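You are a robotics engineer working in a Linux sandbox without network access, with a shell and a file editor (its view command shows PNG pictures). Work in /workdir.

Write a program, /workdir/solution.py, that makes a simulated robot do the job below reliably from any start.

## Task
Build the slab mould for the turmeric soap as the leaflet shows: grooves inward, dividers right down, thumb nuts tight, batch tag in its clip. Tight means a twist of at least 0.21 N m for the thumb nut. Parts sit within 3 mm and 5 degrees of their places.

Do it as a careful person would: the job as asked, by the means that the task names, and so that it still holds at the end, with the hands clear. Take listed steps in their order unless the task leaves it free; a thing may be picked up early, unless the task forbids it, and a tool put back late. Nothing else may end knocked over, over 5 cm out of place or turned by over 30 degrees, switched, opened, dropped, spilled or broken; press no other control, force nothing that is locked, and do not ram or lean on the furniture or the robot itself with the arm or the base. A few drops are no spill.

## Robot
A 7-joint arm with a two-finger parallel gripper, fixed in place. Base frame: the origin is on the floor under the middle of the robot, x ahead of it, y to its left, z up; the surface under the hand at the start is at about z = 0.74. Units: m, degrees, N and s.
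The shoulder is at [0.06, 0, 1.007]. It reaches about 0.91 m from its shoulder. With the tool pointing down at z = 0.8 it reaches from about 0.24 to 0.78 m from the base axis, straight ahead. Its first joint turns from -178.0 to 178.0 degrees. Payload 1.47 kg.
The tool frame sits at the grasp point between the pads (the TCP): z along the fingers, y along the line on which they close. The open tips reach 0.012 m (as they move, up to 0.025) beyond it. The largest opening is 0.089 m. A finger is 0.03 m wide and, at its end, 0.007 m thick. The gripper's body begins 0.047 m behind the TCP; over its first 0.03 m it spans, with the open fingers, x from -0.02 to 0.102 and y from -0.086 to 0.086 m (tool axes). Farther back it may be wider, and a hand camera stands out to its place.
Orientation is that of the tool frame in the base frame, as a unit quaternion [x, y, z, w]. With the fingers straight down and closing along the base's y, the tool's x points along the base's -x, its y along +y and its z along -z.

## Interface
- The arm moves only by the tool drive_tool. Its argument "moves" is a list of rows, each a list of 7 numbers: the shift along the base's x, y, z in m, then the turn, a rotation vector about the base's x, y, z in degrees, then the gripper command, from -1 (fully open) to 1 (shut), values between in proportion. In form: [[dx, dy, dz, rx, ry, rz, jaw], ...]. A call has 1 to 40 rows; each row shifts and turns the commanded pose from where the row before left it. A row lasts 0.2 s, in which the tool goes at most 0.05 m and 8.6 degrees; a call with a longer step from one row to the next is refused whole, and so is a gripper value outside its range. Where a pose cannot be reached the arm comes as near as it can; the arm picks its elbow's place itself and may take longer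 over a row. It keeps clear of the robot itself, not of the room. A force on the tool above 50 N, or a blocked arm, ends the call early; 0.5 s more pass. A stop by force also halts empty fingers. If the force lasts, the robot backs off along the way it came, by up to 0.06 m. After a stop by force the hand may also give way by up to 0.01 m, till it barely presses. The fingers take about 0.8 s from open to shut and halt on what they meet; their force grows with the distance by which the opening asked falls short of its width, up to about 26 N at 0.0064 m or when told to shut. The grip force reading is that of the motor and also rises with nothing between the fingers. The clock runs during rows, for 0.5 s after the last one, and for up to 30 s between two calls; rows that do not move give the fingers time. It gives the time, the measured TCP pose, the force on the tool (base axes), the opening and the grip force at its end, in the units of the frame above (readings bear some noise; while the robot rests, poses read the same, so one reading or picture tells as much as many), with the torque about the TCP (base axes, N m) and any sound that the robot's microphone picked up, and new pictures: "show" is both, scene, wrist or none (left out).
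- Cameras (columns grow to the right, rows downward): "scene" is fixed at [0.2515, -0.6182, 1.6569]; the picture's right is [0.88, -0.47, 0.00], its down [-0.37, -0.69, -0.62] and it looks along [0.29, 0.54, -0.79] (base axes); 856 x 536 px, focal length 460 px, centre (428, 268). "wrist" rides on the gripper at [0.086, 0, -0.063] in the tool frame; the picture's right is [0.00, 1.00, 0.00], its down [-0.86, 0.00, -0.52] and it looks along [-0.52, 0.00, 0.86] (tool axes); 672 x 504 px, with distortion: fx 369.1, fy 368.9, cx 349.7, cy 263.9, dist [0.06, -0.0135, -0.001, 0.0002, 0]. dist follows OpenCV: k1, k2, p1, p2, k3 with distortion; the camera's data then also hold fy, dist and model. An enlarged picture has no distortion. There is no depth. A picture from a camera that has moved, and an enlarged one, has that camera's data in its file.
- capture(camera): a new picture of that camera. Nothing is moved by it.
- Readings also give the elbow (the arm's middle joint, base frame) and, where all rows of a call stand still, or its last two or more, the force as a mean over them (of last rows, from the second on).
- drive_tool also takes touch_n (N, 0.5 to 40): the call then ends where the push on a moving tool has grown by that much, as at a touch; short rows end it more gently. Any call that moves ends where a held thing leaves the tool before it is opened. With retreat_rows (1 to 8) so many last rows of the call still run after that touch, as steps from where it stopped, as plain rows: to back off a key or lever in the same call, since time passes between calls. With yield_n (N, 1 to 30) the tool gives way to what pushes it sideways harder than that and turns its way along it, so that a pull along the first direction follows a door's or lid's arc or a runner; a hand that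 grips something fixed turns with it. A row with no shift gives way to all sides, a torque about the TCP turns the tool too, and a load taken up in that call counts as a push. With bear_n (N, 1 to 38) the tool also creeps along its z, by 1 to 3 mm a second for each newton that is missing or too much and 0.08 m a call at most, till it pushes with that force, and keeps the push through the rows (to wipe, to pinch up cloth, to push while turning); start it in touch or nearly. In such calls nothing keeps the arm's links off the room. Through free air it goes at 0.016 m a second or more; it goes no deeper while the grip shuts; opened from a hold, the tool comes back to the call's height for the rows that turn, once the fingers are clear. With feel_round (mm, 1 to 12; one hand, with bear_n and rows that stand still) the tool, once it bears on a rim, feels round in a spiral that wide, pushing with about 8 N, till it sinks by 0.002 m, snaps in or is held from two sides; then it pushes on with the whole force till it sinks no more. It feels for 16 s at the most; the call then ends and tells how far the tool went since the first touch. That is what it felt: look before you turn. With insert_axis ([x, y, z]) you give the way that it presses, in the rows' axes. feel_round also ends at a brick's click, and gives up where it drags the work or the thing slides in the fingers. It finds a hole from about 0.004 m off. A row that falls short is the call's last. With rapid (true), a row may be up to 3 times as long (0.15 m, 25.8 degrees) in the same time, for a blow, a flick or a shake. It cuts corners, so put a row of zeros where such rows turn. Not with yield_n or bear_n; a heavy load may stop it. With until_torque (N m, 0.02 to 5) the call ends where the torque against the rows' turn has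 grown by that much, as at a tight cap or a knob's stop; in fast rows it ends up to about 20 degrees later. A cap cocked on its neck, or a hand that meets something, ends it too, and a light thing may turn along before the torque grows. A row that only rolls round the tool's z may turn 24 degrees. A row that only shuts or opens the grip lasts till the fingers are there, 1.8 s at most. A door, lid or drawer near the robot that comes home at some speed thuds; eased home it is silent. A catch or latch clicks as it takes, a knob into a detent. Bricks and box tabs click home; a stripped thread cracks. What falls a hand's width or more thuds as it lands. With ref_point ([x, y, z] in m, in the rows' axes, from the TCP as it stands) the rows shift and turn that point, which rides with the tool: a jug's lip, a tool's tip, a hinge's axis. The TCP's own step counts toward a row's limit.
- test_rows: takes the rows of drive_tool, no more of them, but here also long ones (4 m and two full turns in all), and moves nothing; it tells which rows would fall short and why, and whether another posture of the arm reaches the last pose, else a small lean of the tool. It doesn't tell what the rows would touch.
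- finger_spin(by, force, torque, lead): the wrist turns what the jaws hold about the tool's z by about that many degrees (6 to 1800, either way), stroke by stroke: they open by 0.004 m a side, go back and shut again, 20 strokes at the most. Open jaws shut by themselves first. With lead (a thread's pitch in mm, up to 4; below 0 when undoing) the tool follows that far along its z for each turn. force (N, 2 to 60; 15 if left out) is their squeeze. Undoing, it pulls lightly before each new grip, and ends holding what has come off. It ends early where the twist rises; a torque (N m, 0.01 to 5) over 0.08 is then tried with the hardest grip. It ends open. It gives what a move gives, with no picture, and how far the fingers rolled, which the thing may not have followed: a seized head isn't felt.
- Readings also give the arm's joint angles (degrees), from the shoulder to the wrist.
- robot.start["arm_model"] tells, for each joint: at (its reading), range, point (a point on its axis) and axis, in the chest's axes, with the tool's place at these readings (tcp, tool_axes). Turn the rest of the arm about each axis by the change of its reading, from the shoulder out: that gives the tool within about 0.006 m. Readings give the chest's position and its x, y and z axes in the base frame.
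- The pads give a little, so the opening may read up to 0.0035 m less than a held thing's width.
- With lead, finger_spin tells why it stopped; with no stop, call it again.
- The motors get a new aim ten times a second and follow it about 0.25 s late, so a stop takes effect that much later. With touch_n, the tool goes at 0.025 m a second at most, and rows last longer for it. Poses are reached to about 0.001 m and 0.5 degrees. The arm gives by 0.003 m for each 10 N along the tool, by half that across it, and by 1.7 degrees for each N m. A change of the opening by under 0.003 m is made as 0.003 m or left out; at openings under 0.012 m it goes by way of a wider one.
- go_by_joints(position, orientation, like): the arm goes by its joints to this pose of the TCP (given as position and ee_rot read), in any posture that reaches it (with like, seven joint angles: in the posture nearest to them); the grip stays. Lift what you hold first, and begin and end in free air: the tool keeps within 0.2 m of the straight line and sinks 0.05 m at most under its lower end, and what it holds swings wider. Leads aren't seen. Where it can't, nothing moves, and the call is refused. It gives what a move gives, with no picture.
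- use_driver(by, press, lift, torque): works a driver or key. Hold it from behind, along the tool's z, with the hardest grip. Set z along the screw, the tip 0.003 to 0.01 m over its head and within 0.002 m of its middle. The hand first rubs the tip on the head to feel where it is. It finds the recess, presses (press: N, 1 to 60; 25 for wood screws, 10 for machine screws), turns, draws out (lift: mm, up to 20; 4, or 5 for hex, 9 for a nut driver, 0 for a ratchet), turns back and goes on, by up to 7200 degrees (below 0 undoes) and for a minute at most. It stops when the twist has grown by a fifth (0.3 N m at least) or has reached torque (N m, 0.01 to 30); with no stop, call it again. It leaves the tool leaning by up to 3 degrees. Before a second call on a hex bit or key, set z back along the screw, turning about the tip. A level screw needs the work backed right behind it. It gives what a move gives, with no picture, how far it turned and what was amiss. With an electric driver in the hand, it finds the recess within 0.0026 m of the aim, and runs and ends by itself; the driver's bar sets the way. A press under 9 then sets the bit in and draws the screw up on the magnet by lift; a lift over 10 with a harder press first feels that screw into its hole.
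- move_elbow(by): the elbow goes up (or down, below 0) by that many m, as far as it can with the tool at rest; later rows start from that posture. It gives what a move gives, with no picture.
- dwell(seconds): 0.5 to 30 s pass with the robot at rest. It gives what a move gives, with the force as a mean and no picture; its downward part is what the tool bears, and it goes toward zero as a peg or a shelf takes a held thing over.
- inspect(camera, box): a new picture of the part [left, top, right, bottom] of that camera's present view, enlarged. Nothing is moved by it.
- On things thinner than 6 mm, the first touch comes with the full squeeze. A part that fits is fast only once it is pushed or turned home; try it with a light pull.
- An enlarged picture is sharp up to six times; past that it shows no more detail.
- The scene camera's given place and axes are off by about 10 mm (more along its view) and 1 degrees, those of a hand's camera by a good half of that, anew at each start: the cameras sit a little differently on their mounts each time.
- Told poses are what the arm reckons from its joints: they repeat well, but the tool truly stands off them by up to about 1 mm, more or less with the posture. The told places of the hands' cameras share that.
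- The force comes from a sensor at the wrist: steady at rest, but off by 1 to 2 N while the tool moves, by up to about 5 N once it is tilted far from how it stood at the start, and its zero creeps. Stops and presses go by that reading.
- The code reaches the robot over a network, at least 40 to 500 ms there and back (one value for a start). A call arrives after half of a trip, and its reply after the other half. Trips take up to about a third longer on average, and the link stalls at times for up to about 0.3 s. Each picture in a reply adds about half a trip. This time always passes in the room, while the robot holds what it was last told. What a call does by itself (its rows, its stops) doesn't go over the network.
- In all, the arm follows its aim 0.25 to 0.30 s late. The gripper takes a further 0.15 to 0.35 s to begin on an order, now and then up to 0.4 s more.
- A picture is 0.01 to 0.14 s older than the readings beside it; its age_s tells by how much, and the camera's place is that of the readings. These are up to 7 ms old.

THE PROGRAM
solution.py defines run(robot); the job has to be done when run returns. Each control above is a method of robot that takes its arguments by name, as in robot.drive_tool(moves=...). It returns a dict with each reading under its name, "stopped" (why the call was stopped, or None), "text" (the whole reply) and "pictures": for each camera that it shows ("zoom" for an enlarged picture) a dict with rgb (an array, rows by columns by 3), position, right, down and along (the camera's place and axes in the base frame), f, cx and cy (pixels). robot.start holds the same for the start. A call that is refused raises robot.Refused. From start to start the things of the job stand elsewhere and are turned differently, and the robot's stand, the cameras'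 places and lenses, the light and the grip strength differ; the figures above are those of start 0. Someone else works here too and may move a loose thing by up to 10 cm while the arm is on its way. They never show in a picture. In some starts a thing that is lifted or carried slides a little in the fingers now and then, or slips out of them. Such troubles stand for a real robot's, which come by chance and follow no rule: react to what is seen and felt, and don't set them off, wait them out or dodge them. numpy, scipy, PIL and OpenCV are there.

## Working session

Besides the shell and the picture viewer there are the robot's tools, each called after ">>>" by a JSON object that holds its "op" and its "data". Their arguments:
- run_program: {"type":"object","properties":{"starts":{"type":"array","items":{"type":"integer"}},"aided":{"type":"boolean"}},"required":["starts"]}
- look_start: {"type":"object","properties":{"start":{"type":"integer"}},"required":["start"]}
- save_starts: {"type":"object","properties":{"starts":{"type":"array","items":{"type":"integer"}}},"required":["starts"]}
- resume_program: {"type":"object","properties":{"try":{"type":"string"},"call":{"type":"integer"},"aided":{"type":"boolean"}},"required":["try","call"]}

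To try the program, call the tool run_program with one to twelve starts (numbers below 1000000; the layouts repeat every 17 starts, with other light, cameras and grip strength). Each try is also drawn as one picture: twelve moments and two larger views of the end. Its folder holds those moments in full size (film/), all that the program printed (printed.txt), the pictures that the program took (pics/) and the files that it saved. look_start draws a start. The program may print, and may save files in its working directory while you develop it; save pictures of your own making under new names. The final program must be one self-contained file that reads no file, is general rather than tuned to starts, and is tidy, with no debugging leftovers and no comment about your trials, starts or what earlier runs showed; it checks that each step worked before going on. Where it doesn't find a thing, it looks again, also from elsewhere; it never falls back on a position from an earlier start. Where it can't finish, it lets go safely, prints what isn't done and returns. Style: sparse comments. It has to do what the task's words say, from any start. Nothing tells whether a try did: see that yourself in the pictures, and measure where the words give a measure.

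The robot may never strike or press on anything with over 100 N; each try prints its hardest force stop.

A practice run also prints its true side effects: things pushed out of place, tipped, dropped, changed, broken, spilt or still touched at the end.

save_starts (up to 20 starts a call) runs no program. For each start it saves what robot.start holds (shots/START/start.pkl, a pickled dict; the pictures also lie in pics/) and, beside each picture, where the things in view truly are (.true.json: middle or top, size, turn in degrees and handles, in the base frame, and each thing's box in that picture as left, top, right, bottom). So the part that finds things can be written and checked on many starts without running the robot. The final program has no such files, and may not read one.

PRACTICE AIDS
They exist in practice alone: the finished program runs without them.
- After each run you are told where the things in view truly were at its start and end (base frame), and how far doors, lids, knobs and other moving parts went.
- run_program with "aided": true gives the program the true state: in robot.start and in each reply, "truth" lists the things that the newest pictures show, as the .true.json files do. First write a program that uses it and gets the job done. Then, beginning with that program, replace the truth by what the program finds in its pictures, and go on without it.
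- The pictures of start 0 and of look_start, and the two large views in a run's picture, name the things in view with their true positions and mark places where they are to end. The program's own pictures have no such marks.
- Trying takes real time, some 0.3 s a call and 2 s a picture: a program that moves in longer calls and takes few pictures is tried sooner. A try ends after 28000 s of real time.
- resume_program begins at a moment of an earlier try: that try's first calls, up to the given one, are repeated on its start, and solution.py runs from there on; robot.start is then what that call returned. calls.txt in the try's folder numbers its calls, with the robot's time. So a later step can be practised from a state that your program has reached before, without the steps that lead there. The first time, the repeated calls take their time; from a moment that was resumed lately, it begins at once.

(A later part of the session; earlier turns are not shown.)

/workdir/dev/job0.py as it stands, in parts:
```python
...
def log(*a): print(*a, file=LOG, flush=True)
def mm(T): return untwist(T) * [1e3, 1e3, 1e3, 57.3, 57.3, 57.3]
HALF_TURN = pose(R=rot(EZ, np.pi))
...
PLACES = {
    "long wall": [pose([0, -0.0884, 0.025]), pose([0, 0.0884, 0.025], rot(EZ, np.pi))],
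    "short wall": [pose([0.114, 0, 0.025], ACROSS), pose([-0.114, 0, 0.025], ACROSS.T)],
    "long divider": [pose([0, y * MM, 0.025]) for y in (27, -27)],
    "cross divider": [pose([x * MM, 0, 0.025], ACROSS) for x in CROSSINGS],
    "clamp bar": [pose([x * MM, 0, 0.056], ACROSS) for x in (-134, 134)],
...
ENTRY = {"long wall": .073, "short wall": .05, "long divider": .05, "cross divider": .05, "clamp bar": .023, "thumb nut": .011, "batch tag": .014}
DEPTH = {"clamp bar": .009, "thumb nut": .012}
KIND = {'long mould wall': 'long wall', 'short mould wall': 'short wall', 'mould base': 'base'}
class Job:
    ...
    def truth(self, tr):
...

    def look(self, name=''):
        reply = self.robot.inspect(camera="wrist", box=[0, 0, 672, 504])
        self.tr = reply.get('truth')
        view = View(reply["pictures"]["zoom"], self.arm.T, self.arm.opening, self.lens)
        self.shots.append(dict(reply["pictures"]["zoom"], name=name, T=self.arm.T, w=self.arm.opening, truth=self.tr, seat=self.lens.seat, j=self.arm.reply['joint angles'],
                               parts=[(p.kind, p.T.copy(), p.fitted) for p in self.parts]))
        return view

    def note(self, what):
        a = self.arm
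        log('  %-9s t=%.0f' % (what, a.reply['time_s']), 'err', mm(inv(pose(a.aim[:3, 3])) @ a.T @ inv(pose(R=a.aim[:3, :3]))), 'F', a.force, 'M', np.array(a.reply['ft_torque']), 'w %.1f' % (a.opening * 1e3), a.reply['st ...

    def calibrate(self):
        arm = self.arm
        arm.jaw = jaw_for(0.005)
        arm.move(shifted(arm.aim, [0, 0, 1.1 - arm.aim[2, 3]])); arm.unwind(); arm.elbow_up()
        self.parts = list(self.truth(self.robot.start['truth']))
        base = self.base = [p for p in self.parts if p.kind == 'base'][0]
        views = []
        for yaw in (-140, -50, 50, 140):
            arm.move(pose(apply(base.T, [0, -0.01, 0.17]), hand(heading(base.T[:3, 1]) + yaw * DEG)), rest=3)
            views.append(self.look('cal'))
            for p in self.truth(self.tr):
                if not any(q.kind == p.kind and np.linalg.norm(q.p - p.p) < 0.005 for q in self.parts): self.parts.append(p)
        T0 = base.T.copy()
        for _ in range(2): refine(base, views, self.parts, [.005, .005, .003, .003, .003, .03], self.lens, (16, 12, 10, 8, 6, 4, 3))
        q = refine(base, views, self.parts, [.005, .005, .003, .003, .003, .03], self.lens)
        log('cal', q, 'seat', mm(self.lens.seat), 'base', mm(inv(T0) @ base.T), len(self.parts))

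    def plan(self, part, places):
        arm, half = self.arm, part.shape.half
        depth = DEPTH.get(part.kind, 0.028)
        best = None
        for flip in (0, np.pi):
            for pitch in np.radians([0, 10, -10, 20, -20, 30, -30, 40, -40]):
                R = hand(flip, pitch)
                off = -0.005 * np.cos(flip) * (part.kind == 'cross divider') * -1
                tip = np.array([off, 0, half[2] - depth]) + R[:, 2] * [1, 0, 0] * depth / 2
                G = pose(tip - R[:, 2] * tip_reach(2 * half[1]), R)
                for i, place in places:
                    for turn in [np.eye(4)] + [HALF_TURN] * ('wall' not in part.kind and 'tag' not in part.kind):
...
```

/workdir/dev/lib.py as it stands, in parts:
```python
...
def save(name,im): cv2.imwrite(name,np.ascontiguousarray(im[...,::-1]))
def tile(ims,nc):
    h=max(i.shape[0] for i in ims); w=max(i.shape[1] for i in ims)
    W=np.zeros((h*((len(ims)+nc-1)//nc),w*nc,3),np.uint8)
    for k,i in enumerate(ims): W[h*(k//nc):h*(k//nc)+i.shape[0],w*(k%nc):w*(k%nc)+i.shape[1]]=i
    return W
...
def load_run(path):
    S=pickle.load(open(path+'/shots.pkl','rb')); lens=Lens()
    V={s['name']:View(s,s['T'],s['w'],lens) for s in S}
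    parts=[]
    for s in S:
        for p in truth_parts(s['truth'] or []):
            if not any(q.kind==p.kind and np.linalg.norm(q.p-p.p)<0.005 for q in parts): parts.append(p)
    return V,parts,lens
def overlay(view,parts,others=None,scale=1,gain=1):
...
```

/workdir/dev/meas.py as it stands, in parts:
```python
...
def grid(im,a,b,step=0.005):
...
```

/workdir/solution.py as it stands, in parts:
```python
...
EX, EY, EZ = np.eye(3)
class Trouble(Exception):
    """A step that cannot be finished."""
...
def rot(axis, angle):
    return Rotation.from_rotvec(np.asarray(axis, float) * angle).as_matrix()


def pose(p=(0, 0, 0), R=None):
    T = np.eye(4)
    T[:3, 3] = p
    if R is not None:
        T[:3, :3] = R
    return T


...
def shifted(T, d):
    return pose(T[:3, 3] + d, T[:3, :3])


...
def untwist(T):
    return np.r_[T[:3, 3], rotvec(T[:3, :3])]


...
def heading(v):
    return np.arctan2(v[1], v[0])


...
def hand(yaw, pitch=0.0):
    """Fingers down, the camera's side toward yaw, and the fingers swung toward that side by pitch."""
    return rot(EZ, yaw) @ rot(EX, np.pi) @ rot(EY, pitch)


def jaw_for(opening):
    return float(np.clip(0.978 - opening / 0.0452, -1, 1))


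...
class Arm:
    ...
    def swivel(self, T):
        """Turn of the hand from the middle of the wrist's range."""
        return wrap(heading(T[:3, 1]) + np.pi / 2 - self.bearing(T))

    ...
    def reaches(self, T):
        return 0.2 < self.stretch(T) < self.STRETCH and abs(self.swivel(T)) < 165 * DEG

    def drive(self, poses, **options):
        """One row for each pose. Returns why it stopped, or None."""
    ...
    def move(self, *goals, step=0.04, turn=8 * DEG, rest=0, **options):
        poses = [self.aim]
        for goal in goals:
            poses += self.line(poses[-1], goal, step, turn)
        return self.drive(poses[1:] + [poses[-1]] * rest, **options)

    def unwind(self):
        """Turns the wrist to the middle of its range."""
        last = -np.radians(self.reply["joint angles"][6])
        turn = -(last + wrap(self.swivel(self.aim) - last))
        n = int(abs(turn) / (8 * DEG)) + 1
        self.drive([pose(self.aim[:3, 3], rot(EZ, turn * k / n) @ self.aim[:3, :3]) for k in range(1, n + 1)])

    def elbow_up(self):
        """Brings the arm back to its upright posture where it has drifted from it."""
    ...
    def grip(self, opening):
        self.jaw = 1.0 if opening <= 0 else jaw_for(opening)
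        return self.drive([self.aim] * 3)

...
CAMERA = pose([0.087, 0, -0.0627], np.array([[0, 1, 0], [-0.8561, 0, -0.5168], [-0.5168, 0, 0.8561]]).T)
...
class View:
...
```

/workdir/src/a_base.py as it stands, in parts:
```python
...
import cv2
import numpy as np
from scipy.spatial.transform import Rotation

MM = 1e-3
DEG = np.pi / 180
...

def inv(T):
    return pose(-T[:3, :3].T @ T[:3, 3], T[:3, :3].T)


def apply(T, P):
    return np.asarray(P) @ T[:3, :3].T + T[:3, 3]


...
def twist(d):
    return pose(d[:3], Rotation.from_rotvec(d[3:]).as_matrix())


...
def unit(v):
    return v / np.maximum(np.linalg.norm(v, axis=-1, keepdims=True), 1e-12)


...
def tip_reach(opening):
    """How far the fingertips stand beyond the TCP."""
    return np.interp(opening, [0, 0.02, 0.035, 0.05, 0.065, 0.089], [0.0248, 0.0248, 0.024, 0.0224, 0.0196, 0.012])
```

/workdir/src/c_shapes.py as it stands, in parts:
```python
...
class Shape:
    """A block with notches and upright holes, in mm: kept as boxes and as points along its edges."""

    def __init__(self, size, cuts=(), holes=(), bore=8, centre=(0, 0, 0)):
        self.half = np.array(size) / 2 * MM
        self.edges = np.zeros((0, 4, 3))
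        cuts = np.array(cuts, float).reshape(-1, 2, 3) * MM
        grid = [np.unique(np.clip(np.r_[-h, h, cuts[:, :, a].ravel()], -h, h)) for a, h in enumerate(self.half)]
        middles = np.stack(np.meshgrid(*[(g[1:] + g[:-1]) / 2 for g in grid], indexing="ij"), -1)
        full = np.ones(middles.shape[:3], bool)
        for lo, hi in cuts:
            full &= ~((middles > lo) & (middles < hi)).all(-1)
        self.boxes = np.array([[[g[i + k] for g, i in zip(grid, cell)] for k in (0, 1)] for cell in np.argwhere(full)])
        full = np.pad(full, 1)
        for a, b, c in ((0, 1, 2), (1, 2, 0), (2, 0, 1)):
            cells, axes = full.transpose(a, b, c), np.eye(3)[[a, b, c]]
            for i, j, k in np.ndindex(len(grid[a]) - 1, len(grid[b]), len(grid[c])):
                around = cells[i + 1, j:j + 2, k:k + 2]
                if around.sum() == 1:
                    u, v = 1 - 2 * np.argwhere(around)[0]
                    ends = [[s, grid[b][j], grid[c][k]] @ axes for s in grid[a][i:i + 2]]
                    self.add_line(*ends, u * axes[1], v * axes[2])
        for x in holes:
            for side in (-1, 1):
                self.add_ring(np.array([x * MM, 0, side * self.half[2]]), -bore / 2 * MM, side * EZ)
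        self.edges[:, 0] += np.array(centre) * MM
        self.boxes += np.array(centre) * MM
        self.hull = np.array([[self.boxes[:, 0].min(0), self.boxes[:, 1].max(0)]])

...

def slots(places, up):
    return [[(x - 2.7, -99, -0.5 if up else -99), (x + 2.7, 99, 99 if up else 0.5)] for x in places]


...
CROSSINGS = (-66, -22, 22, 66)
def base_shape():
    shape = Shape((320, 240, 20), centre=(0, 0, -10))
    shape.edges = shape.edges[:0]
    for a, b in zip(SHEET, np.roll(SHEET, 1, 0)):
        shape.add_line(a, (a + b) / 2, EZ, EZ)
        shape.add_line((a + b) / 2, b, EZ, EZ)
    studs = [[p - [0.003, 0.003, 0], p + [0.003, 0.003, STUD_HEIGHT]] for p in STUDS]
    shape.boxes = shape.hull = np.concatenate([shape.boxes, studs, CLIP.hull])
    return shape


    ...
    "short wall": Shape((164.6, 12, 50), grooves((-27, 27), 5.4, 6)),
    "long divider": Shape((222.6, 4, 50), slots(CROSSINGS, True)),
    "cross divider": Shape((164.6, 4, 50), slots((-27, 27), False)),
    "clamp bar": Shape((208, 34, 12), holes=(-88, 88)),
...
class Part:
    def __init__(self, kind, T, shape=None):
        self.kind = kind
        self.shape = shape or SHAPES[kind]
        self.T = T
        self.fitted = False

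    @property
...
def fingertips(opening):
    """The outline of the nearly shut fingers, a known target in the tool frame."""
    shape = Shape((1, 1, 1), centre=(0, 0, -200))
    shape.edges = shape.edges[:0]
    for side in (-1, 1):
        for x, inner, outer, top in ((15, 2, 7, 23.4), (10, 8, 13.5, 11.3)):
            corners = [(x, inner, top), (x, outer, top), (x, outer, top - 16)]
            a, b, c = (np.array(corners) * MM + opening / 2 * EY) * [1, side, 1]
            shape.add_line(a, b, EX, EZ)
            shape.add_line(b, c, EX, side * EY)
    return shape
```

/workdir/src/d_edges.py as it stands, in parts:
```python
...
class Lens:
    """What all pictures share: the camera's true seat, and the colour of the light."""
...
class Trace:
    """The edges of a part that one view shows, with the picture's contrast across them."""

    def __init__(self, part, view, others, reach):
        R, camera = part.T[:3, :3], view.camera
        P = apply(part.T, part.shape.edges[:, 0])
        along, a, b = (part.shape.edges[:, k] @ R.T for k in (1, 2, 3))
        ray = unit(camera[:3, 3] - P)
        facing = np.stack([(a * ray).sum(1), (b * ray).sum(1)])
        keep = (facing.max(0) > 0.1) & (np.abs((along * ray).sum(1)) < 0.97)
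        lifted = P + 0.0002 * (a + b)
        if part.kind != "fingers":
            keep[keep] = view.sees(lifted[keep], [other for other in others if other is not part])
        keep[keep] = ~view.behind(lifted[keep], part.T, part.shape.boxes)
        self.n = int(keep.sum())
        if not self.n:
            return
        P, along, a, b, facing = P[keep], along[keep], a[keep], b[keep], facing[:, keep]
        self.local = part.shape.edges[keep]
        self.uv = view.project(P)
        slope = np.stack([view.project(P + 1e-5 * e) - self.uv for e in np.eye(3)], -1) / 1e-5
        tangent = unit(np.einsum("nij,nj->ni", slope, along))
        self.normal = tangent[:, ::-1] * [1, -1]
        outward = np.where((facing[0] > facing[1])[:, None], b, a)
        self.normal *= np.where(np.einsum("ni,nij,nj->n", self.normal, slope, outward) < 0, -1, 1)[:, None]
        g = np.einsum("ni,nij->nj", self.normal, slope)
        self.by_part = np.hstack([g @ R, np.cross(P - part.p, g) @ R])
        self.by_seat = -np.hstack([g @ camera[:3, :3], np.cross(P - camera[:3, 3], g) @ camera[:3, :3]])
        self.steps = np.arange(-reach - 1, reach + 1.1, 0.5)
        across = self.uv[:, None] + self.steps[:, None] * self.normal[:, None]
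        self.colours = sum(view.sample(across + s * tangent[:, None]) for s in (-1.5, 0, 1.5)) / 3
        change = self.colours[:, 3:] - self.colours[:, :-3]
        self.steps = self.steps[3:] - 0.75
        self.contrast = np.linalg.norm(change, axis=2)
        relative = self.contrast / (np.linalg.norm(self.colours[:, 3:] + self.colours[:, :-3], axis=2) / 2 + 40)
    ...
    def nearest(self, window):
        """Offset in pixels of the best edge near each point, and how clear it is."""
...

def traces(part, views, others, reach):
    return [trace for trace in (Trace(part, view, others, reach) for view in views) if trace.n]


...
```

View /tmp/m.png

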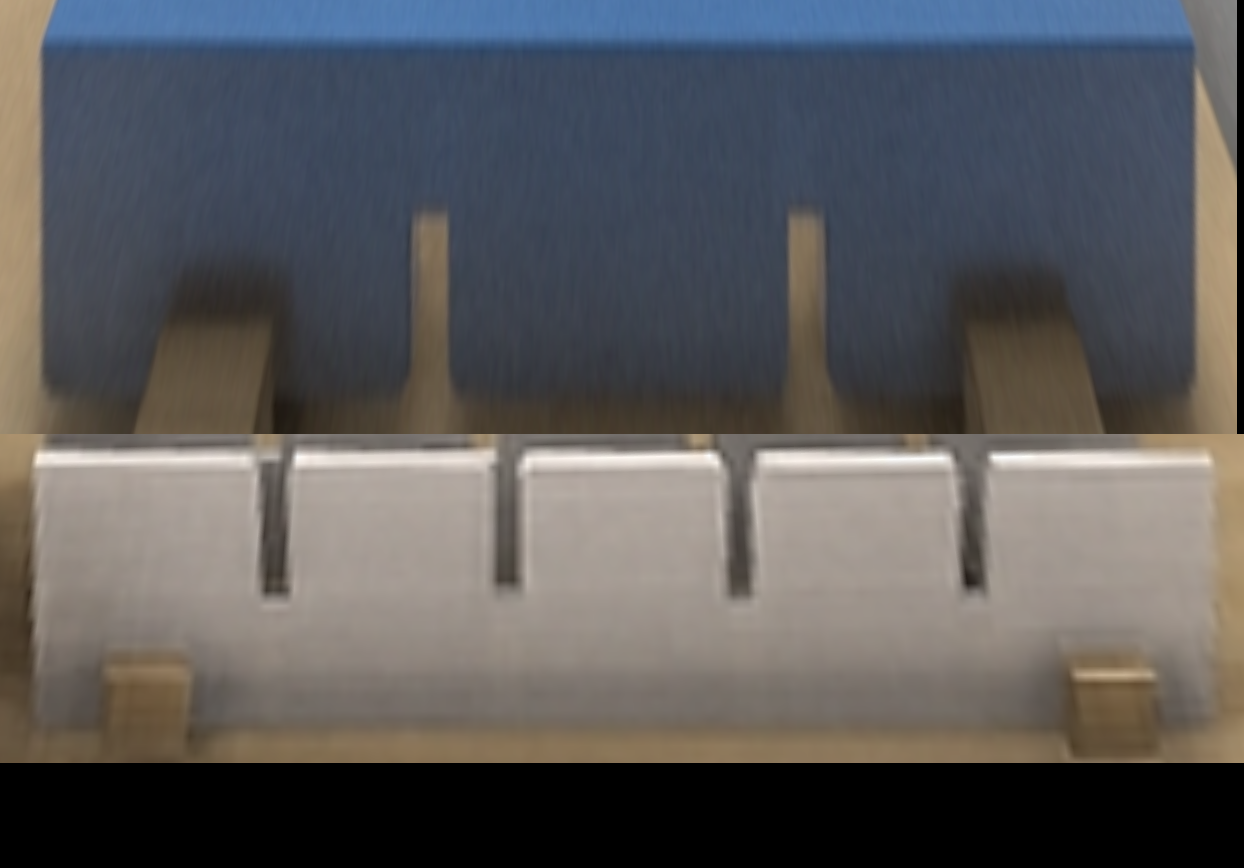

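```bash
cd /workdir && python - <<'EOF'
s=open('src/c_shapes.py').read()
s=s.replace('''                if around.sum() == 1:
''','''                if around.sum() == 1 and grid[a][i + 1] - grid[a][i] > 2.5 * MM:
''')
s=s.replace('''def __init__(self, size, cuts=(), holes=(), bore=8, centre=(0, 0, 0)):
        self.half = np.array(size) / 2 * MM
''','''def __init__(self, size, cuts=(), holes=(), rounding=0.6, centre=(0, 0, 0)):
        self.half = np.array(size) / 2 * MM
        self.rounding = rounding * MM
''').replace("-bore / 2 * MM","-4 * MM")
s=s.replace('''def slots(places, up):
    return [[(x - 2.7, -99, -0.5 if up else -99), (x + 2.7, 99, 99 if up else 0.5)] for x in places]
''','''def slots(places, side):
    """Slots to the middle from the top (side 1) or the bottom (side -1), with wider mouths."""
    return [np.sort([(x - half, -99, side * z), (x + half, 99, side * 99)], axis=0)
            for x in places for half, z in ((2.7, -0.5), (3.7, 22.6))]
''').replace("slots(CROSSINGS, True))","slots(CROSSINGS, 1), rounding=0.3)").replace("slots((-27, 27), False))","slots((-27, 27), -1), rounding=0.3)")
s=s.replace("Shape((320, 240, 20), centre","Shape((320, 240, 20), rounding=0, centre").replace("Shape((1, 1, 1), centre","Shape((1, 1, 1), rounding=0, centre")
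s=s.replace("        self.fitted = False\n","        self.place = None\n")
s+='''

def gap(Ta, a, Tb, b):
    """The least clearance between boxes a at Ta and boxes b at Tb; below zero where they overlap."""
    T = inv(Ta) @ Tb
    R = T[:3, :3]
    apart = apply(T, b.mean(1))[None] - a.mean(1)[:, None]
    half_a, half_b = (a[:, 1] - a[:, 0])[:, None] / 2, (b[:, 1] - b[:, 0])[None] / 2
    along_a = np.abs(apart) - half_a - half_b @ np.abs(R).T
    along_b = np.abs(apart @ R) - half_b - half_a @ np.abs(R)
    return np.maximum(along_a.max(2), along_b.max(2)).min()


def hand_boxes(opening):
    """All of the hand that may strike something, in the tool frame."""
    y, tip = opening / 2, tip_reach(opening)
    half = np.array([[(-0.015, y, tip - 0.013), (0.015, y + 0.007, tip)],
                     [(-0.015, y, tip - 0.045), (0.015, y + 0.0135, tip - 0.013)],
                     [(-0.018, y, tip - 0.062), (0.018, y + 0.026, tip - 0.045)],
                     [(-0.020, 0.0, -0.090), (0.020, y / 2 + 0.062, -0.040)],
                     [(0.0, 0.0, -0.120), (0.115, 0.030, -0.047)],
                     [(-0.045, 0.0, -0.250), (0.045, 0.050, -0.080)]])
    return np.concatenate([half, np.sort(half * [1, -1, 1], axis=1)])
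'''
open('src/c_shapes.py','w').write(s)

s=open('src/d_edges.py').read()
s=s.replace('''    def __init__(self, part, view, others, reach):
        R, camera = part.T[:3, :3], view.camera
''','''    def __init__(self, part, view, others, reach, frame=None):
        frame = part.T if frame is None else frame
        R, camera = part.T[:3, :3], view.camera
''')
s=s.replace('''        P, along, a, b, facing = P[keep], along[keep], a[keep], b[keep], facing[:, keep]
''','''        P, along, a, b, facing = P[keep], along[keep], a[keep], b[keep], facing[:, keep]
        flank = unit(np.cross(along, ray[keep]))
        flank *= np.sign((flank * (a + b)).sum(1, keepdims=True) + 1e-9)
        flank[facing.min(0) > 0] = unit(a + b)[facing.min(0) > 0]
        P = P + part.shape.rounding * (flank - a - b)
''')
s=s.replace("np.hstack([g @ R, np.cross(P - part.p, g) @ R])","np.hstack([g @ frame[:3, :3], np.cross(P - frame[:3, 3], g) @ frame[:3, :3]])")
a=s.index("def traces(")
s=s[:a]+'''def traces(group, views, others, reach):
    found = (Trace(part, view, others, reach, group[0].T) for part in group for view in views)
    return [trace for trace in found if trace.n]


def nudge(group, step):
    """Moves parts as one, by a step in the first one's frame."""
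    motion = group[0].T @ twist(step) @ inv(group[0].T)
    for part in group:
        part.T = motion @ part.T


def search(group, views, others, spans):
    """Moves parts to the best place on a grid; spans maps one or two of the six freedoms to a range."""
    found = traces(group, views, others, 1)
    if not found:
        return
    lever = np.percentile(np.abs(np.vstack([trace.by_part for trace in found])), 90, axis=0)
    reach = min(70, 3 + int(sum(lever[k] * span for k, span in spans.items())))
    axes = [np.linspace(-span, span, 2 * int(min(30, lever[k] * span / 1.2 + 1)) + 1) for k, span in spans.items()]
    moves = np.zeros((np.prod([len(axis) for axis in axes]), 6))
    moves[:, list(spans)] = np.stack(np.meshgrid(*axes), -1).reshape(-1, len(axes))
    votes = sum(trace.votes(moves) for trace in traces(group, views, others, reach))
    nudge(group, moves[np.argmax(votes)])


def refine(group, views, others, spread, lens=None, windows=(2.5, 1.5, 1.0, 1.0)):
    """Least squares on the edges; spread is the doubt in the six freedoms, in mm and degrees.

    With lens, its seat is fitted too. Returns the share of the visible edge points that are borne out, and their number.
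    """
    doubt = np.array(spread) * [MM, MM, MM, DEG, DEG, DEG]
    if lens:
        doubt = np.r_[doubt, [0.01] * 3 + [0.02] * 3]
    total, support, count = np.zeros(len(doubt)), 0.0, 0
    for window in windows:
        reach = int(2 * window + 1)
        found = traces(group, views, others, reach)
        if not found:
            return 0.0, 0
        for view in views if lens else ():
            tips = Trace(Part("fingers", view.tool, fingertips(view.opening)), view, (), reach)
            tips.by_part *= 0
            found.append(tips)
        J = np.vstack([np.hstack([trace.by_part, trace.by_seat]) for trace in found])[:, :len(doubt)] * doubt
        offset, clear = np.hstack([trace.nearest(window) for trace in found])
        step = np.zeros(len(doubt))
        for scale in np.array([1.0, 0.7, 0.5, 0.5]) * window + 0.3:
            weight = clear / (1 + ((offset - J @ step) / scale) ** 2) ** 2
            step = np.linalg.solve(J.T * weight @ J + np.eye(len(doubt)), J.T * weight @ offset - total)
        total += step
        nudge(group, step[:6] * doubt[:6])
        if lens:
            lens.seat = lens.seat @ twist(step[6:] * doubt[6:])
        support, count = np.mean((clear > 0.25) & (np.abs(offset - J @ step) < 1.2)), len(offset)
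    return support, count
'''
open('src/d_edges.py','w').write(s)
EOF
cat > dev/t6.py <<'EOF'
from lib import *
# per-edge residuals of loose parts after multi-view fits, in mm outward
from collections import defaultdict
R=defaultdict(list)
for st in (17,20,21,26,28,32):
    V,parts,lens=load_run('runs/007_start%d'%st)
    base=[p for p in parts if p.kind=='base'][0]
    vs=[V['c%d'%i] for i in range(5)]
    for _ in range(2): refine([base],vs,parts,[5,5,3,0,0,2],lens,(16,12,10,8,6,4,3))
    refine([base],vs,parts,[5,5,3,0,0,2],lens)
    for p in parts:
        if p.kind=='base' or p.tilt: continue
        side='l' if p.kind in('long wall','long divider','clamp bar') else 'r'
        for i in range(3):
            v=V[side+str(i)]; p.T=p.true.copy()
            search([p],[v],parts,{1:.003,5:.02}); search([p],[v],parts,{0:.003})
            q=refine([p],[v],parts,[3,3,1,0,0,1])
            t=Trace(p,v,parts,3)
            if not t.n: continue
            R[p.kind,'q'].append(q[0]); o,c=t.nearest(1.5)
            for ax in (0,1):
                m=(np.abs(np.abs(t.local[:,0,ax])-p.shape.half[ax])<1e-5)&(np.abs(t.local[:,0,2]-p.shape.half[2])<1e-5)&(c>.3)&(np.abs(t.local[:,1,ax])<.1)
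                R[p.kind,'xy'[ax]]+=list((o/t.by_part[:,ax]*np.sign(t.local[:,0,ax]))[m]*1e3)
for k,v in R.items():
    if v: print(k,len(v),np.percentile(v,[10,50,90]))
EOF
python dev/t6.py
```

```text
('short wall', 'q') 36 [0.89 0.95 0.99]
('short wall', 'x') 476 [-0.47 -0.02  0.31]
('short wall', 'y') 2365 [-0.2  -0.01  0.21]
('long divider', 'q') 36 [0.83 0.92 0.96]
('long divider', 'x') 163 [-0.13  0.01  0.15]
('long divider', 'y') 2867 [-0.04  0.15  0.42]
('clamp bar', 'q') 36 [0.8  0.93 1.  ]
('clamp bar', 'x') 507 [-0.14  0.04  0.2 ]
('clamp bar', 'y') 1374 [-0.3   0.01  0.4 ]
('long wall', 'q') 30 [0.9  0.97 0.99]
('long wall', 'x') 357 [-0.19  0.02  0.3 ]
('long wall', 'y') 3697 [-0.15  0.08  0.37]
('cross divider', 'q') 72 [0.9  0.96 0.99]
('cross divider', 'x') 432 [-0.26  0.05  0.31]
('cross divider', 'y') 5184 [-0.17  0.04  0.27]
('batch tag', 'q') 14 [0.81 0.87 0.93]
('batch tag', 'x') 50 [-0.3   0.07  0.46]
('batch tag', 'y') 412 [-0.04  0.1   0.26]
('thumb nut', 'q') 33 [0.73 0.93 1.  ]
```

```bash
cd /workdir && cp dev/job0.py dev/old/ && python - <<'EOF'
s=open('dev/job0.py').read()
a=s.index("    def look(self"); head=s[:a]
head=head.replace('DEPTH = {"clamp bar": .009, "thumb nut": .012}','DEPTH = {"clamp bar": .009, "thumb nut": .011, "batch tag": .02}')
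body='''    def look(self, name=''):
        reply = self.robot.inspect(camera="wrist", box=[0, 0, 672, 504])
        self.tr = reply.get('truth')
        view = View(reply["pictures"]["zoom"], self.arm.T, self.arm.opening, self.lens)
        self.shots.append(dict(reply["pictures"]["zoom"], name=name, T=self.arm.T, w=self.arm.opening, truth=self.tr, seat=self.lens.seat, j=self.arm.reply['joint angles'],
                               parts=[(p.kind, p.T.copy(), p.place) for p in self.parts]))
        for p in self.truth(self.tr):
            if p.kind == 'thumb nut' and sum(q.kind == p.kind for q in self.parts) < 4 and not any(q.kind == p.kind and np.linalg.norm(q.p - p.p) < 0.02 for q in self.parts): self.parts.append(p)
        return view

    def note(self, what):
        a = self.arm
        log('  %-8s %3.0f' % (what, a.reply['time_s']), 'e', mm(inv(a.aim) @ a.T).round(1), 'F', np.array(a.reply.get('mean force', a.force)) @ a.T[:3, :3], 'M', np.array(a.reply['ft_torque']) @ a.T[:3, :3], 'w%.1f' % (a.opening * 1e3), (a.reply['stopped'] or '')[:34])

    @property
    def mould(self):
        return [self.base] + [p for p in self.parts if p.place is not None]

    def over(self, eye, yaw, lean=0.0):
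        return pose(apply(self.base.T, eye), hand(heading(self.base.T[:3, 1]) + yaw, lean)) @ pose(-CAMERA[:3, 3])

    def calibrate(self):
        arm = self.arm
        arm.jaw = jaw_for(0.005)
        arm.move(shifted(arm.aim, [0, 0, 1.1 - arm.aim[2, 3]])); arm.unwind(); arm.elbow_up()
        self.parts = list(self.truth(self.robot.start['truth']))
        base = self.base = [p for p in self.parts if p.kind == 'base'][0]
        views = []
        for eye, yaw, lean in (((0.11, -0.04, 0.22), -110, 0), ((0.1, 0.03, 0.25), -20, 10), ((0, 0, 0.3), 0, 25), ((-0.1, 0.03, 0.25), 20, 10), ((-0.11, -0.04, 0.22), 110, 0)):
            arm.move(self.over(eye, yaw * DEG, lean * DEG), rest=3)
            views.append(self.look('cal'))
        T0 = base.T.copy()
        for _ in range(2): refine([base], views, self.parts, [5, 5, 3, .1, .1, 2], self.lens, (16, 12, 10, 8, 6, 4, 3))
        q = refine([base], views, self.parts, [5, 5, 3, .1, .1, 2], self.lens)
        log('cal', np.round(q, 2), 'seat', mm(self.lens.seat), 'base', mm(inv(T0) @ base.T), len(self.parts))
        for v in views:
            b = Part('base', base.T.copy()); refine([b], [v], [], [5, 5, 3, 0, 0, 2]); log('    ', mm(inv(base.T) @ b.T))

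    def clearance(self, T, opening, part):
        return min(gap(T, hand_boxes(opening), p.T, p.shape.hull) for p in self.parts if p is not part)

    def plan(self, part, places):
        arm, half = self.arm, part.shape.half
        depth = DEPTH.get(part.kind, 0.028)
        best = None
        nut = part.kind == 'thumb nut'
        for flip in np.radians(range(0, 360, 45 if nut else 180)):
            for pitch in np.radians([0] if nut else [0, 10, -10, 20, -20, 30, -30, 40, -40]):
                R = hand(flip, pitch)
                tip = np.array([0, 0, half[2] - depth]) + R[:, 2] * [1, 0, 0] * depth / 2
                G = pose(tip - R[:, 2] * tip_reach(2 * half[1]), R)
                if nut and self.clearance(part.T @ G, .04, part) < .003: continue
                for i, place in places:
                    for turn in [np.eye(4)] + [HALF_TURN] * ('wall' not in part.kind and 'tag' not in part.kind):
                        if nut: turn = pose(R=rot(EZ, np.pi / 2 - flip))
                        poses = [part.T @ G, self.base.T @ place @ turn @ G]
                        poses += [shifted(T, 0.1 * EZ) for T in poses]
                        if all(arm.reaches(T) for T in poses):
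                            cost = abs(pitch) * 4 + max(abs(arm.swivel(T)) for T in poses) + 0.01 * i
                            if best is None or cost < best[0]: best = cost, G, i, turn, pitch
        if best is None: raise Trouble('out of reach')
        log(' plan place', best[2], 'pitch %.0f' % np.degrees(best[4]), 'cost %.2f' % best[0])
        return best[1:4]

    def travel(self, T, z):
        arm = self.arm
        up = shifted(arm.aim, max(0, z - arm.aim[2, 3]) * EZ)
        over = shifted(T, max(0, z - T[2, 3]) * EZ)
        arm.move(up, over, T, rest=3)
        e = mm(inv(arm.aim) @ arm.T)
        if np.abs(e[:3]).max() > 1.8 or np.abs(e[3:]).max() > .7:
            self.note('resync'); arm.aim = arm.T; arm.move(T, rest=3)

    def settle(self, T):
        arm = self.arm
        for n in range(4):
            e = untwist(inv(arm.T) @ T)
            if abs(e[0]) < 0.0004 and abs(e[1]) + .1 * abs(e[5]) < 0.0004: break
            arm.drive([arm.aim @ twist(e * [1, 1, 0, 0, 0, 1] * .8)] * 3)
        log('  settled', n, mm(inv(T) @ arm.T))

    def fetch(self, part, G):
        arm = self.arm
        width = 2 * part.shape.half[1]
        arm.jaw = jaw_for(width + (0.006 if part.kind == 'clamp bar' else 0.012))
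        self.travel(shifted(part.T @ G, 0.075 * EZ), 0.9); arm.elbow_up()
        view = self.look('pre ' + part.kind); T0 = part.T.copy()
        nut = part.kind == 'thumb nut'
        for _ in range(2):
            if nut: search([part], [view], self.parts, {0: .004, 1: .004})
            else: search([part], [view], self.parts, {1: .004, 5: .03}); search([part], [view], self.parts, {0: .004})
        q = refine([part], [view], self.parts, [4, 4, .3, 0, 0, 0 if nut else 2])
        log(' pre', np.round(q, 2), mm(inv(T0) @ part.T))
        arm.move(shifted(part.T @ G, 0.035 * EZ)); arm.move(part.T @ G, step=.01, touch_n=6)
        arm.grip(0); self.note('gripped')
        part.T = part.T @ twist(untwist(inv(part.T) @ arm.T @ inv(G)) * [0, 1, 0, 1, 0, 1])
        G = inv(part.T) @ arm.T
        arm.move(shifted(arm.aim, .03 * EZ), step=.01, rest=2); self.note('lifted')
        return G

    def target(self, part, place):
        goal = self.base.T @ place
        if part.kind not in ('short wall', 'long divider', 'cross divider'): return goal
        ends = np.array([[-1, 0, 0], [1, 0, 0]]) * part.shape.half
        walls = [p for p in self.mould if 'wall' in p.kind and abs(p.place[:3, 0] @ place[:3, 0]) < .5]
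        moved = []
        for end in apply(place, ends):
            wall = min(walls, key=lambda w: np.linalg.norm(w.place[:3, 3] - end))
            moved.append(apply(inv(goal) @ wall.T @ inv(wall.place), end))
        a, b = moved
        log(' target', (a - ends[0]) * 1e3, (b - ends[1]) * 1e3)
        return goal @ pose((a + b) / 2 * [1, 1, 0], rot(EZ, heading(b - a)))

    def wrench(self):
        r, R = self.arm.reply, self.arm.T[:3, :3]
        return np.r_[np.array(r.get('mean force', r['wrist_force'])), np.array(r['ft_torque']) @ R]

    def fit_in(self, part, G, place):
        arm, entry = self.arm, ENTRY[part.kind]
        nut = part.kind == 'thumb nut'
        self.travel(shifted(self.base.T @ place @ G, (entry + .008) * EZ), 0.86 + part.shape.half[2] + G[2, 3]); self.note('hover')
        view = self.look('hover ' + part.kind)
        part.T = arm.T @ inv(G)
        search([part], [view], self.parts, {0: .004})
        q = refine([part], [view], self.parts, [2, .5, .5, .1, .3, 0 if nut else .3])
        log(' in hand', np.round(q, 2), mm(G @ inv(arm.T) @ part.T))
        G = inv(part.T) @ arm.T
        T0 = self.base.T.copy()
        search(self.mould, [view], self.parts, {0: .003, 1: .003})
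        q = refine(self.mould, [view], self.parts, [2, 2, .7, .05, .05, .5])
        log(' mould', np.round(q, 2), mm(inv(T0) @ self.base.T))
        goal = self.target(part, place)
        T = goal @ G
        arm.move(shifted(T, (entry + .003) * EZ), step=.003, rest=3); self.settle(shifted(T, (entry + .003) * EZ))
        arm.drive([arm.aim] * 4); free = self.wrench()
        if nut: return self.screw(part, T, place)
        along, across = goal[:3, 0], goal[:3, 1]
        stop = arm.move(shifted(arm.aim, -.0065 * EZ), step=.002, rest=4, touch_n=12)
        for radius in (.0012, .0018, .0024, 0):
            load = self.wrench() - free; log('  entry', load, 'z %.1f' % ((arm.T[2, 3] - T[2, 3] - entry) * 1e3), (stop or '')[:30])
            if not stop and load[2] < .6 and abs(load[4]) < .06 or not radius: break
            a = np.arange(1, 9) * np.pi / 4
            offs = [radius * (np.sin(t) * across + (1 - np.cos(2 * t)) / 2 * np.sign(np.pi - t) * .7 * along) - .0002 * (k + 1) * EZ for k, t in enumerate(a)]
            path = [shifted(arm.aim, o) for o in offs]
            stop = arm.drive(path + [path[-1]] * 4)
        else:
            pass
        for attempt in range(3):
            arm.move(shifted(arm.aim, (T[2, 3] - .004 - arm.aim[2, 3]) * EZ), step=.005, touch_n=35 if part.kind == 'batch tag' else 10); self.note('insert')
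            left = arm.T[2, 3] - T[2, 3]; log('   left %.1f' % (left * 1e3))
            if left < .0015 or part.kind == 'batch tag': break
            arm.drive([shifted(arm.aim, d * across) for d in (.001, .001, -.001, -.001, 0, 0)])
        else:
            self.look('stuck'); raise Trouble('stuck')
        arm.grip(2 * part.shape.half[1] + .01)
        part.T = goal; part.place = place
        self.overview()

    def screw(self, part, T, place):
        arm = self.arm
        arm.move(shifted(T, .004 * EZ), step=.002, touch_n=4); self.note('on stud'); log('   left %.1f' % ((arm.T[2, 3] - T[2, 3]) * 1e3))
        for k in range(8):
            r = arm.reply = self.robot.finger_spin(by=1800, lead=1.0, torque=0.3)
            log('  spin', 'left %.1f' % ((arm.T[2, 3] - T[2, 3]) * 1e3), mm(inv(T) @ arm.T), r['joint angles'][6], repr(r['text'][r['text'].find('chest axes'):][-420:]), r['stopped'], [k for k in r if k not in self.robot.start])
            if r['stopped']: break
        arm.aim = arm.T
        self.look('spun')
        arm.grip(.045)
        part.T = self.base.T @ place; part.place = place
        self.overview()

    def overview(self):
        arm = self.arm
        arm.move(shifted(arm.aim, .07 * EZ)); arm.jaw = jaw_for(.005)
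        self.travel(self.over((0, -0.01, 0.29), 0, 22 * DEG), .93)
        view = self.look('overview'); T0 = self.base.T.copy()
        search(self.mould, [view], self.parts, {0: .003, 1: .003})
        q = refine(self.mould, [view], self.parts, [2, 2, .7, .05, .05, .5]); log(' over', np.round(q, 2), mm(inv(T0) @ self.base.T))
        out = ''
        for p in self.mould:
            q = refine([p], [view], self.parts, [1, 1, 0, 0, 0, 0 if p.kind == 'thumb nut' else .4])
            if p is not self.base: out += ' %s%s(%.1f,%.1f,%.1f|%.2f)' % (p.kind[0], p.kind.split()[1][0], *mm(inv(self.base.T @ p.place) @ p.T)[[0, 1, 5]], q[0])
        log('  ', out)

    def build(self, kinds):
        for kind in kinds:
            places = list(enumerate(PLACES[kind]))
            while places:
                loose = [p for p in self.parts if p.kind == kind and p.place is None]
                part = min(loose, key=lambda p: np.linalg.norm(p.p - self.base.p))
                log('#', kind, part.p * 1e3)
                G, i, turn = self.plan(part, places)
                G = self.fetch(part, G)
                self.fit_in(part, G, PLACES[kind][i] @ turn)
                places = [p for p in places if p[0] != i]

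def run(robot):
    job = Job(robot)
    try:
        job.calibrate()
        job.build(list(PLACES))
    except Exception:
        log(traceback.format_exc())
    pickle.dump(job.shots, open('shots.pkl', 'wb'))
'''
open('dev/job1.py','w').write(head+body)
EOF
cat src/*.py dev/job1.py > solution.py && python -c "import solution" && rm -f log.txt
```

```text
(no output)
```

>>> {"op": "run_program", "data": {"starts": [1,13], "aided": true}}

```text
start 1: the program ran to its end; ended at 108 s after 55 calls; force stops 0; side effects: slab side0 is still touched; picture: runs/009_start1/film.png
truly, at the start (base frame, m): mould base middle [0.511, 0.102, 0.786], turned -90.0 degrees; short mould wall middle [0.544, -0.294, 0.773], turned -7.0 degrees; long divider middle [0.489, 0.463, 0.773], turned 6.0 degrees; clamp bar middle [0.497, 0.381, 0.754], turned -84.0 degrees; long mould wall middle [0.479, 0.557, 0.773], turned -174.0 degrees; long mould wall middle [0.484, 0.507, 0.773], turned -174.0 degrees; long divider middle [0.492, 0.425, 0.773], turned 6.0 degrees; clamp bar middle [0.502, 0.334, 0.754], turned -84.0 degrees; short mould wall middle [0.538, -0.34, 0.773], turned -7.0 degrees; cross divider middle [0.565, -0.128, 0.773], turned -7.0 degrees; cross divider middle [0.56, -0.169, 0.773], turned -7.0 degrees; cross divider middle [0.554, -0.21, 0.773], turned -7.0 degrees; batch tag middle [0.374, -0.319, 0.789], turned -7.0 degrees; cross divider middle [0.549, -0.251, 0.773], turned -7.0 degrees; thumb nut middle [0.431, -0.112, 0.756], turned -97.0 degrees; thumb nut middle [0.363, -0.118, 0.756], turned -59.0 degrees
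truly, at the end (base frame, m): mould base middle [0.511, 0.102, 0.786], turned -90.0 degrees; short mould wall middle [0.544, -0.294, 0.773], turned -7.0 degrees; long divider middle [0.489, 0.463, 0.773], turned 6.0 degrees; clamp bar middle [0.497, 0.381, 0.754], turned -84.0 degrees; long mould wall middle [0.55, 0.097, 0.785], turned 90.0 degrees; long mould wall middle [0.422, 0.102, 0.785], turned -90.0 degrees; long divider middle [0.492, 0.425, 0.773], turned 6.0 degrees; clamp bar middle [0.502, 0.334, 0.754], turned -84.0 degrees; short mould wall middle [0.538, -0.34, 0.773], turned -7.0 degrees; cross divider middle [0.565, -0.128, 0.773], turned -7.0 degrees; cross divider middle [0.56, -0.169, 0.773], turned -7.0 degrees; cross divider middle [0.554, -0.21, 0.773], turned -7.0 degrees; batch tag middle [0.374, -0.319, 0.789], turned -7.0 degrees; cross divider middle [0.549, -0.251, 0.773], turned -7.0 degrees; thumb nut middle [0.431, -0.112, 0.756], turned -97.0 degrees; thumb nut middle [0.363, -0.118, 0.756], turned -59.0 degrees

start 13: the program ran to its end; ended at 112 s after 55 calls; force stops 0; side effects: slab side0 is still touched; picture: runs/009_start13/film.png
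truly, at the start (base frame, m): mould base middle [0.492, 0.157, 0.786], turned -87.0 degrees; short mould wall middle [0.561, -0.238, 0.773], turned 3.0 degrees; long divider middle [0.494, 0.515, 0.773], turned 4.0 degrees; clamp bar middle [0.501, 0.434, 0.754], turned -86.0 degrees; long mould wall middle [0.487, 0.609, 0.773], turned -176.0 degrees; long mould wall middle [0.491, 0.559, 0.773], turned -176.0 degrees; long divider middle [0.497, 0.478, 0.773], turned 4.0 degrees; clamp bar middle [0.504, 0.386, 0.754], turned -86.0 degrees; short mould wall middle [0.563, -0.284, 0.773], turned 3.0 degrees; cross divider middle [0.552, -0.071, 0.773], turned 3.0 degrees; cross divider middle [0.554, -0.112, 0.773], turned 3.0 degrees; cross divider middle [0.556, -0.153, 0.773], turned 3.0 degrees; batch tag middle [0.398, -0.292, 0.789], turned 3.0 degrees; cross divider middle [0.558, -0.194, 0.773], turned 3.0 degrees; thumb nut middle [0.435, -0.074, 0.756], turned -75.0 degrees; thumb nut middle [0.397, -0.125, 0.756], turned 122.0 degrees
truly, at the end (base frame, m): mould base middle [0.492, 0.157, 0.786], turned -87.0 degrees; short mould wall middle [0.561, -0.238, 0.773], turned 3.0 degrees; long divider middle [0.494, 0.515, 0.773], turned 4.0 degrees; clamp bar middle [0.501, 0.433, 0.754], turned -86.0 degrees; long mould wall middle [0.495, 0.156, 0.785], turned 93.0 degrees; long mould wall middle [0.404, 0.153, 0.785], turned -87.0 degrees; long divider middle [0.497, 0.477, 0.773], turned 4.0 degrees; clamp bar middle [0.504, 0.386, 0.754], turned -86.0 degrees; short mould wall middle [0.563, -0.284, 0.773], turned 3.0 degrees; cross divider middle [0.552, -0.071, 0.773], turned 3.0 degrees; cross divider middle [0.554, -0.112, 0.773], turned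 3.0 degrees; cross divider middle [0.556, -0.153, 0.773], turned 3.0 degrees; batch tag middle [0.398, -0.292, 0.789], turned 3.0 degrees; cross divider middle [0.558, -0.194, 0.773], turned 3.0 degrees; thumb nut middle [0.435, -0.074, 0.756], turned -75.0 degrees; thumb nut middle [0.397, -0.125, 0.756], turned 122.0 degrees
```

```bash
cd /workdir && cut -c1-170 runs/009_start1/log.txt | head -62; echo; grep -n "cal\|^#\|mould\|in hand\|over" runs/009_start13/log.txt | cut -c1-150; cat > dev/show.py <<'EOF'
from lib import *
run=sys.argv[1]; S=pickle.load(open(glob.glob('runs/'+run+'*/shots.pkl')[0],'rb'))
if len(sys.argv)==2: print([(i,s['name']) for i,s in enumerate(S)]); sys.exit()
ims=[]
for a in sys.argv[2:]:
    s=S[int(a.rstrip('o'))]; lens=Lens(); lens.seat=s['seat']; v=View(s,s['T'],s['w'],lens); im=s['rgb'].copy()
    if a.endswith('o'): im=overlay(v,[Part(k,T) for k,T,_ in s['parts']])
    cv2.putText(im,a+' '+s['name'],(5,15),0,.5,(255,0,255)); ims.append(im)
save('/tmp/m.png',tile(ims,2 if len(ims)<5 else 3))
EOF
python dev/show.py 009_start1/ 2>/dev/null; python dev/show.py 009_start13 7 9o
```

```text
cal [  0.95 699.  ] seat [ 4.69  4.15 -5.83  0.11 -0.27  0.17] base [-0.88 -0.09  0.49  0.    0.06 -0.12] 16
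     [-0.02  0.01  0.25 -0.    0.   -0.02]
     [ 0.13 -0.01  0.08 -0.    0.   -0.01]
     [0.06 0.03 0.13 0.   0.   0.01]
     [-0.04 -0.02 -0.32  0.    0.    0.  ]
     [-0.02 -0.01  0.1   0.    0.    0.01]
# long wall [484. 507. 773.]
 plan place 0 pitch 0 cost 1.29
  resync    28 e [-0.2 -1.8 -0.3 -0.1  0.1 -0.1] F [ 0.05 -0.27  0.56] M [-0.02  0.02 -0.01] w30.8 
 pre [  0.99 192.  ] [-0.42  0.2  -0.05  0.    0.   -0.33]
  gripped   35 e [-0.2  0.4 -0.1 -0.1 -0.   0.1] F [-0.   -0.29 -0.11] M [-0.03  0.02 -0.02] w18.1 
  lifted    37 e [ 0.1  0.8  0.2 -0.2 -0.1  0.1] F [0.01 0.02 1.91] M [-0.02 -0.01 -0.  ] w18.1 
  hover     42 e [-0.2  0.3 -0.5  0.2 -0.2  0.2] F [0.36 0.11 2.12] M [-0.02 -0.04  0.  ] w18.1 
 in hand [ 0.96 74.  ] [ 0.48  0.2   0.03 -0.01 -0.07  0.1 ]
 mould [ 1. 40.] [ 0.61 -0.29 -0.08 -0.    0.    0.07]
  settled 3 [-0.27  0.69 -0.26  0.25 -0.37  0.17]
  entry [-0.32 -0.05  0.   -0.06 -0.01 -0.01] z -3.1 
  insert    57 e [ 0.4  1.  -0.2  0.3 -0.2 -0.2] F [-0.1 -0.7 -0.1] M [-0.03  0.23 -0.08] w18.1 stopped in row 15: the force on th
   left -0.8
 over [  0.97 509.  ] [-0.12  0.41 -0.39  0.04  0.02 -0.09]
    lw(-0.6,-0.4,-0.1|0.87)
# long wall [479. 557. 773.]
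 plan place 1 pitch 10 cost 2.47
 pre [  1. 184.] [-0.45  0.4  -0.13  0.    0.   -0.28]
  gripped   76 e [ 0.  -0.1  0.4 -0.2 -0.   0.3] F [-0.28 -0.17 -0.05] M [-0.01  0.05  0.01] w18.1 
  lifted    78 e [ 0.   0.3  0.7 -0.2 -0.   0.3] F [-0.26 -0.29  1.91] M [-0.05  0.02  0.01] w18.1 
  hover     83 e [ 0.7  0.5  0.3 -0.1  0.1  0.1] F [-0.56 -0.24  2.  ] M [-0.03  0.01  0.  ] w18.1 
 in hand [ 0.91 67.  ] [-0.09 -0.05  0.16  0.   -0.09  0.2 ]
 mould [ 0. 72.] [ 1.6  -0.03  0.03 -0.    0.   -0.02]
  settled 3 [-0.03  0.05  0.15 -0.08 -0.02 -0.12]
  entry [-0.11 -0.01  0.04  0.01  0.01  0.  ] z -4.6 
  insert   100 e [-0.3 -1.2  0.1 -0.1 -0.  -0. ] F [-0.04  0.6  -0.31] M [-0.03  0.01 -0.02] w18.1 stopped in row 8: the force on the
   left 40.1
  insert   103 e [-0.7 -0.2  0.  -0.1 -0.  -0. ] F [-0.6   0.1   1.11] M [-0.04  0.12  0.03] w18.1 stopped in row 3: the force on the
   left 39.6
  insert   106 e [-0.8 -1.3 -0.1 -0.1 -0.  -0. ] F [-0.43  0.2   0.74] M [-0.04  0.1   0.02] w18.1 stopped in row 3: the force on the
   left 39.2
Traceback (most recent call last):
  File "solution.py", line 783, in run
    job.build(list(PLACES))
    ~~~~~~~~~^^^^^^^^^^^^^^
  File "solution.py", line 776, in build
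    self.fit_in(part, G, PLACES[kind][i] @ turn)
    ~~~~~~~~~~~^^^^^^^^^^^^^^^^^^^^^^^^^^^^^^^^^
  File "solution.py", line 736, in fit_in
    self.look('stuck'); raise Trouble('stuck')
                        ^^^^^^^^^^^^^^^^^^^^^^
<run_path>.Trouble: stuck


1:cal [  0.97 705.  ] seat [-0.26 -2.99  5.17 -0.7   0.29 -0.25] base [-0.77  0.71  0.65  0.04  0.14  0.02] 16
7:# long wall [491. 559. 773.]
12:  hover     41 e [-1.  -0.1 -1.   0.3 -0.   0.3] F [-0.25  0.08  1.51] M [ 0.02 -0.03  0.  ] w18.0 
13: in hand [ 0.8 55. ] [ 0.02  0.32  0.07 -0.01  0.01  0.05]
14: mould [ 1. 57.] [ 0.04 -0.04  0.    0.   -0.    0.01]
20: over [  0.98 547.  ] [-0.3   0.02  0.08  0.06  0.    0.04]
22:# long wall [487. 609. 773.]
27:  hover     86 e [ 1.8  0.1 -0.3  0.3 -0.2  0. ] F [-0.86 -0.19  1.43] M [-0.04  0.01  0.01] w18.0 
28: in hand [ 0.44 64.  ] [-3.02 -0.56 -0.11  0.01 -0.04  0.12]
29: mould [0. 0.] [-0.88 -1.56  0.01  0.    0.   -0.  ]
38:Traceback (most recent call last):
```

View /tmp/m.png

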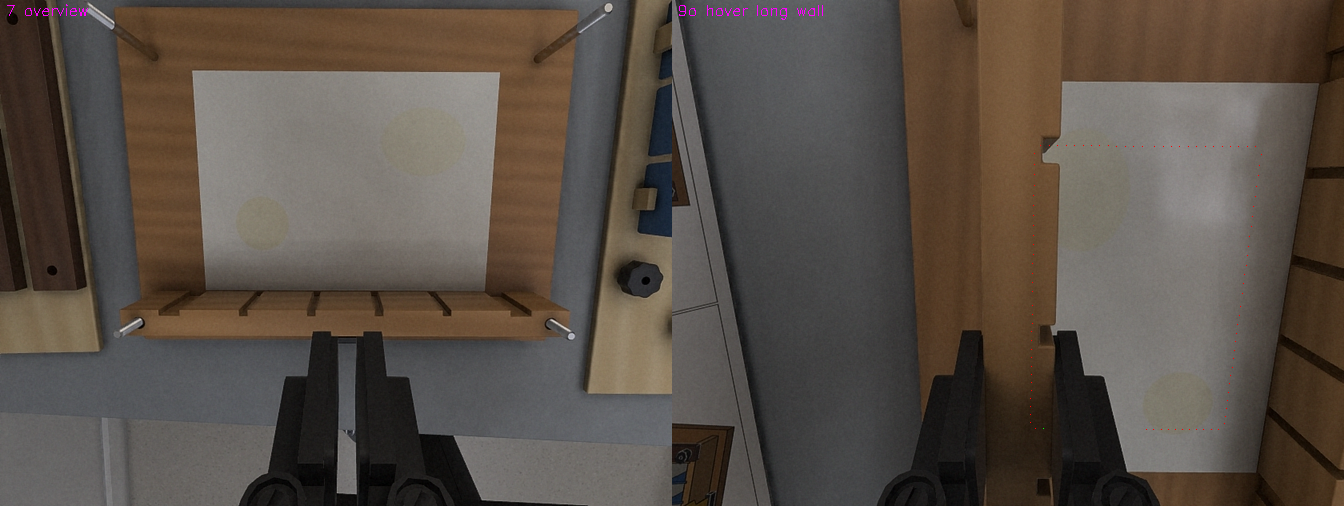

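```bash
cd /workdir && python - <<'EOF'
s=open('src/a_base.py').read()
s=s.replace('''def inv(T):
    return pose(-T[:3, :3].T @ T[:3, 3], T[:3, :3].T)


''','')
s=s.replace("import numpy as np\n","import numpy as np\nfrom numpy.linalg import inv, norm\n")
open('src/a_base.py','w').write(s)
EOF
sed -i 's/np\.linalg\.norm/norm/g' src/*.py
python - <<'EOF'
import pickle,numpy as np
S=pickle.load(open('/workdir/runs/009_start13/shots.pkl','rb'))
for i in (5,7,8,9): T=[T for k,T,_ in S[i]['parts'] if k=='base'][0]; print(i,np.abs(T[:3,:3]@T[:3,:3].T-np.eye(3)).max())
EOF
cat src/*.py dev/job1.py > solution.py && python -c "import solution" && rm -f log.txt
```

```text
5 1.754640222006998e-07
7 4.263685273131479e-05
8 0.5679606421317066
9 0.5679606421317066
```

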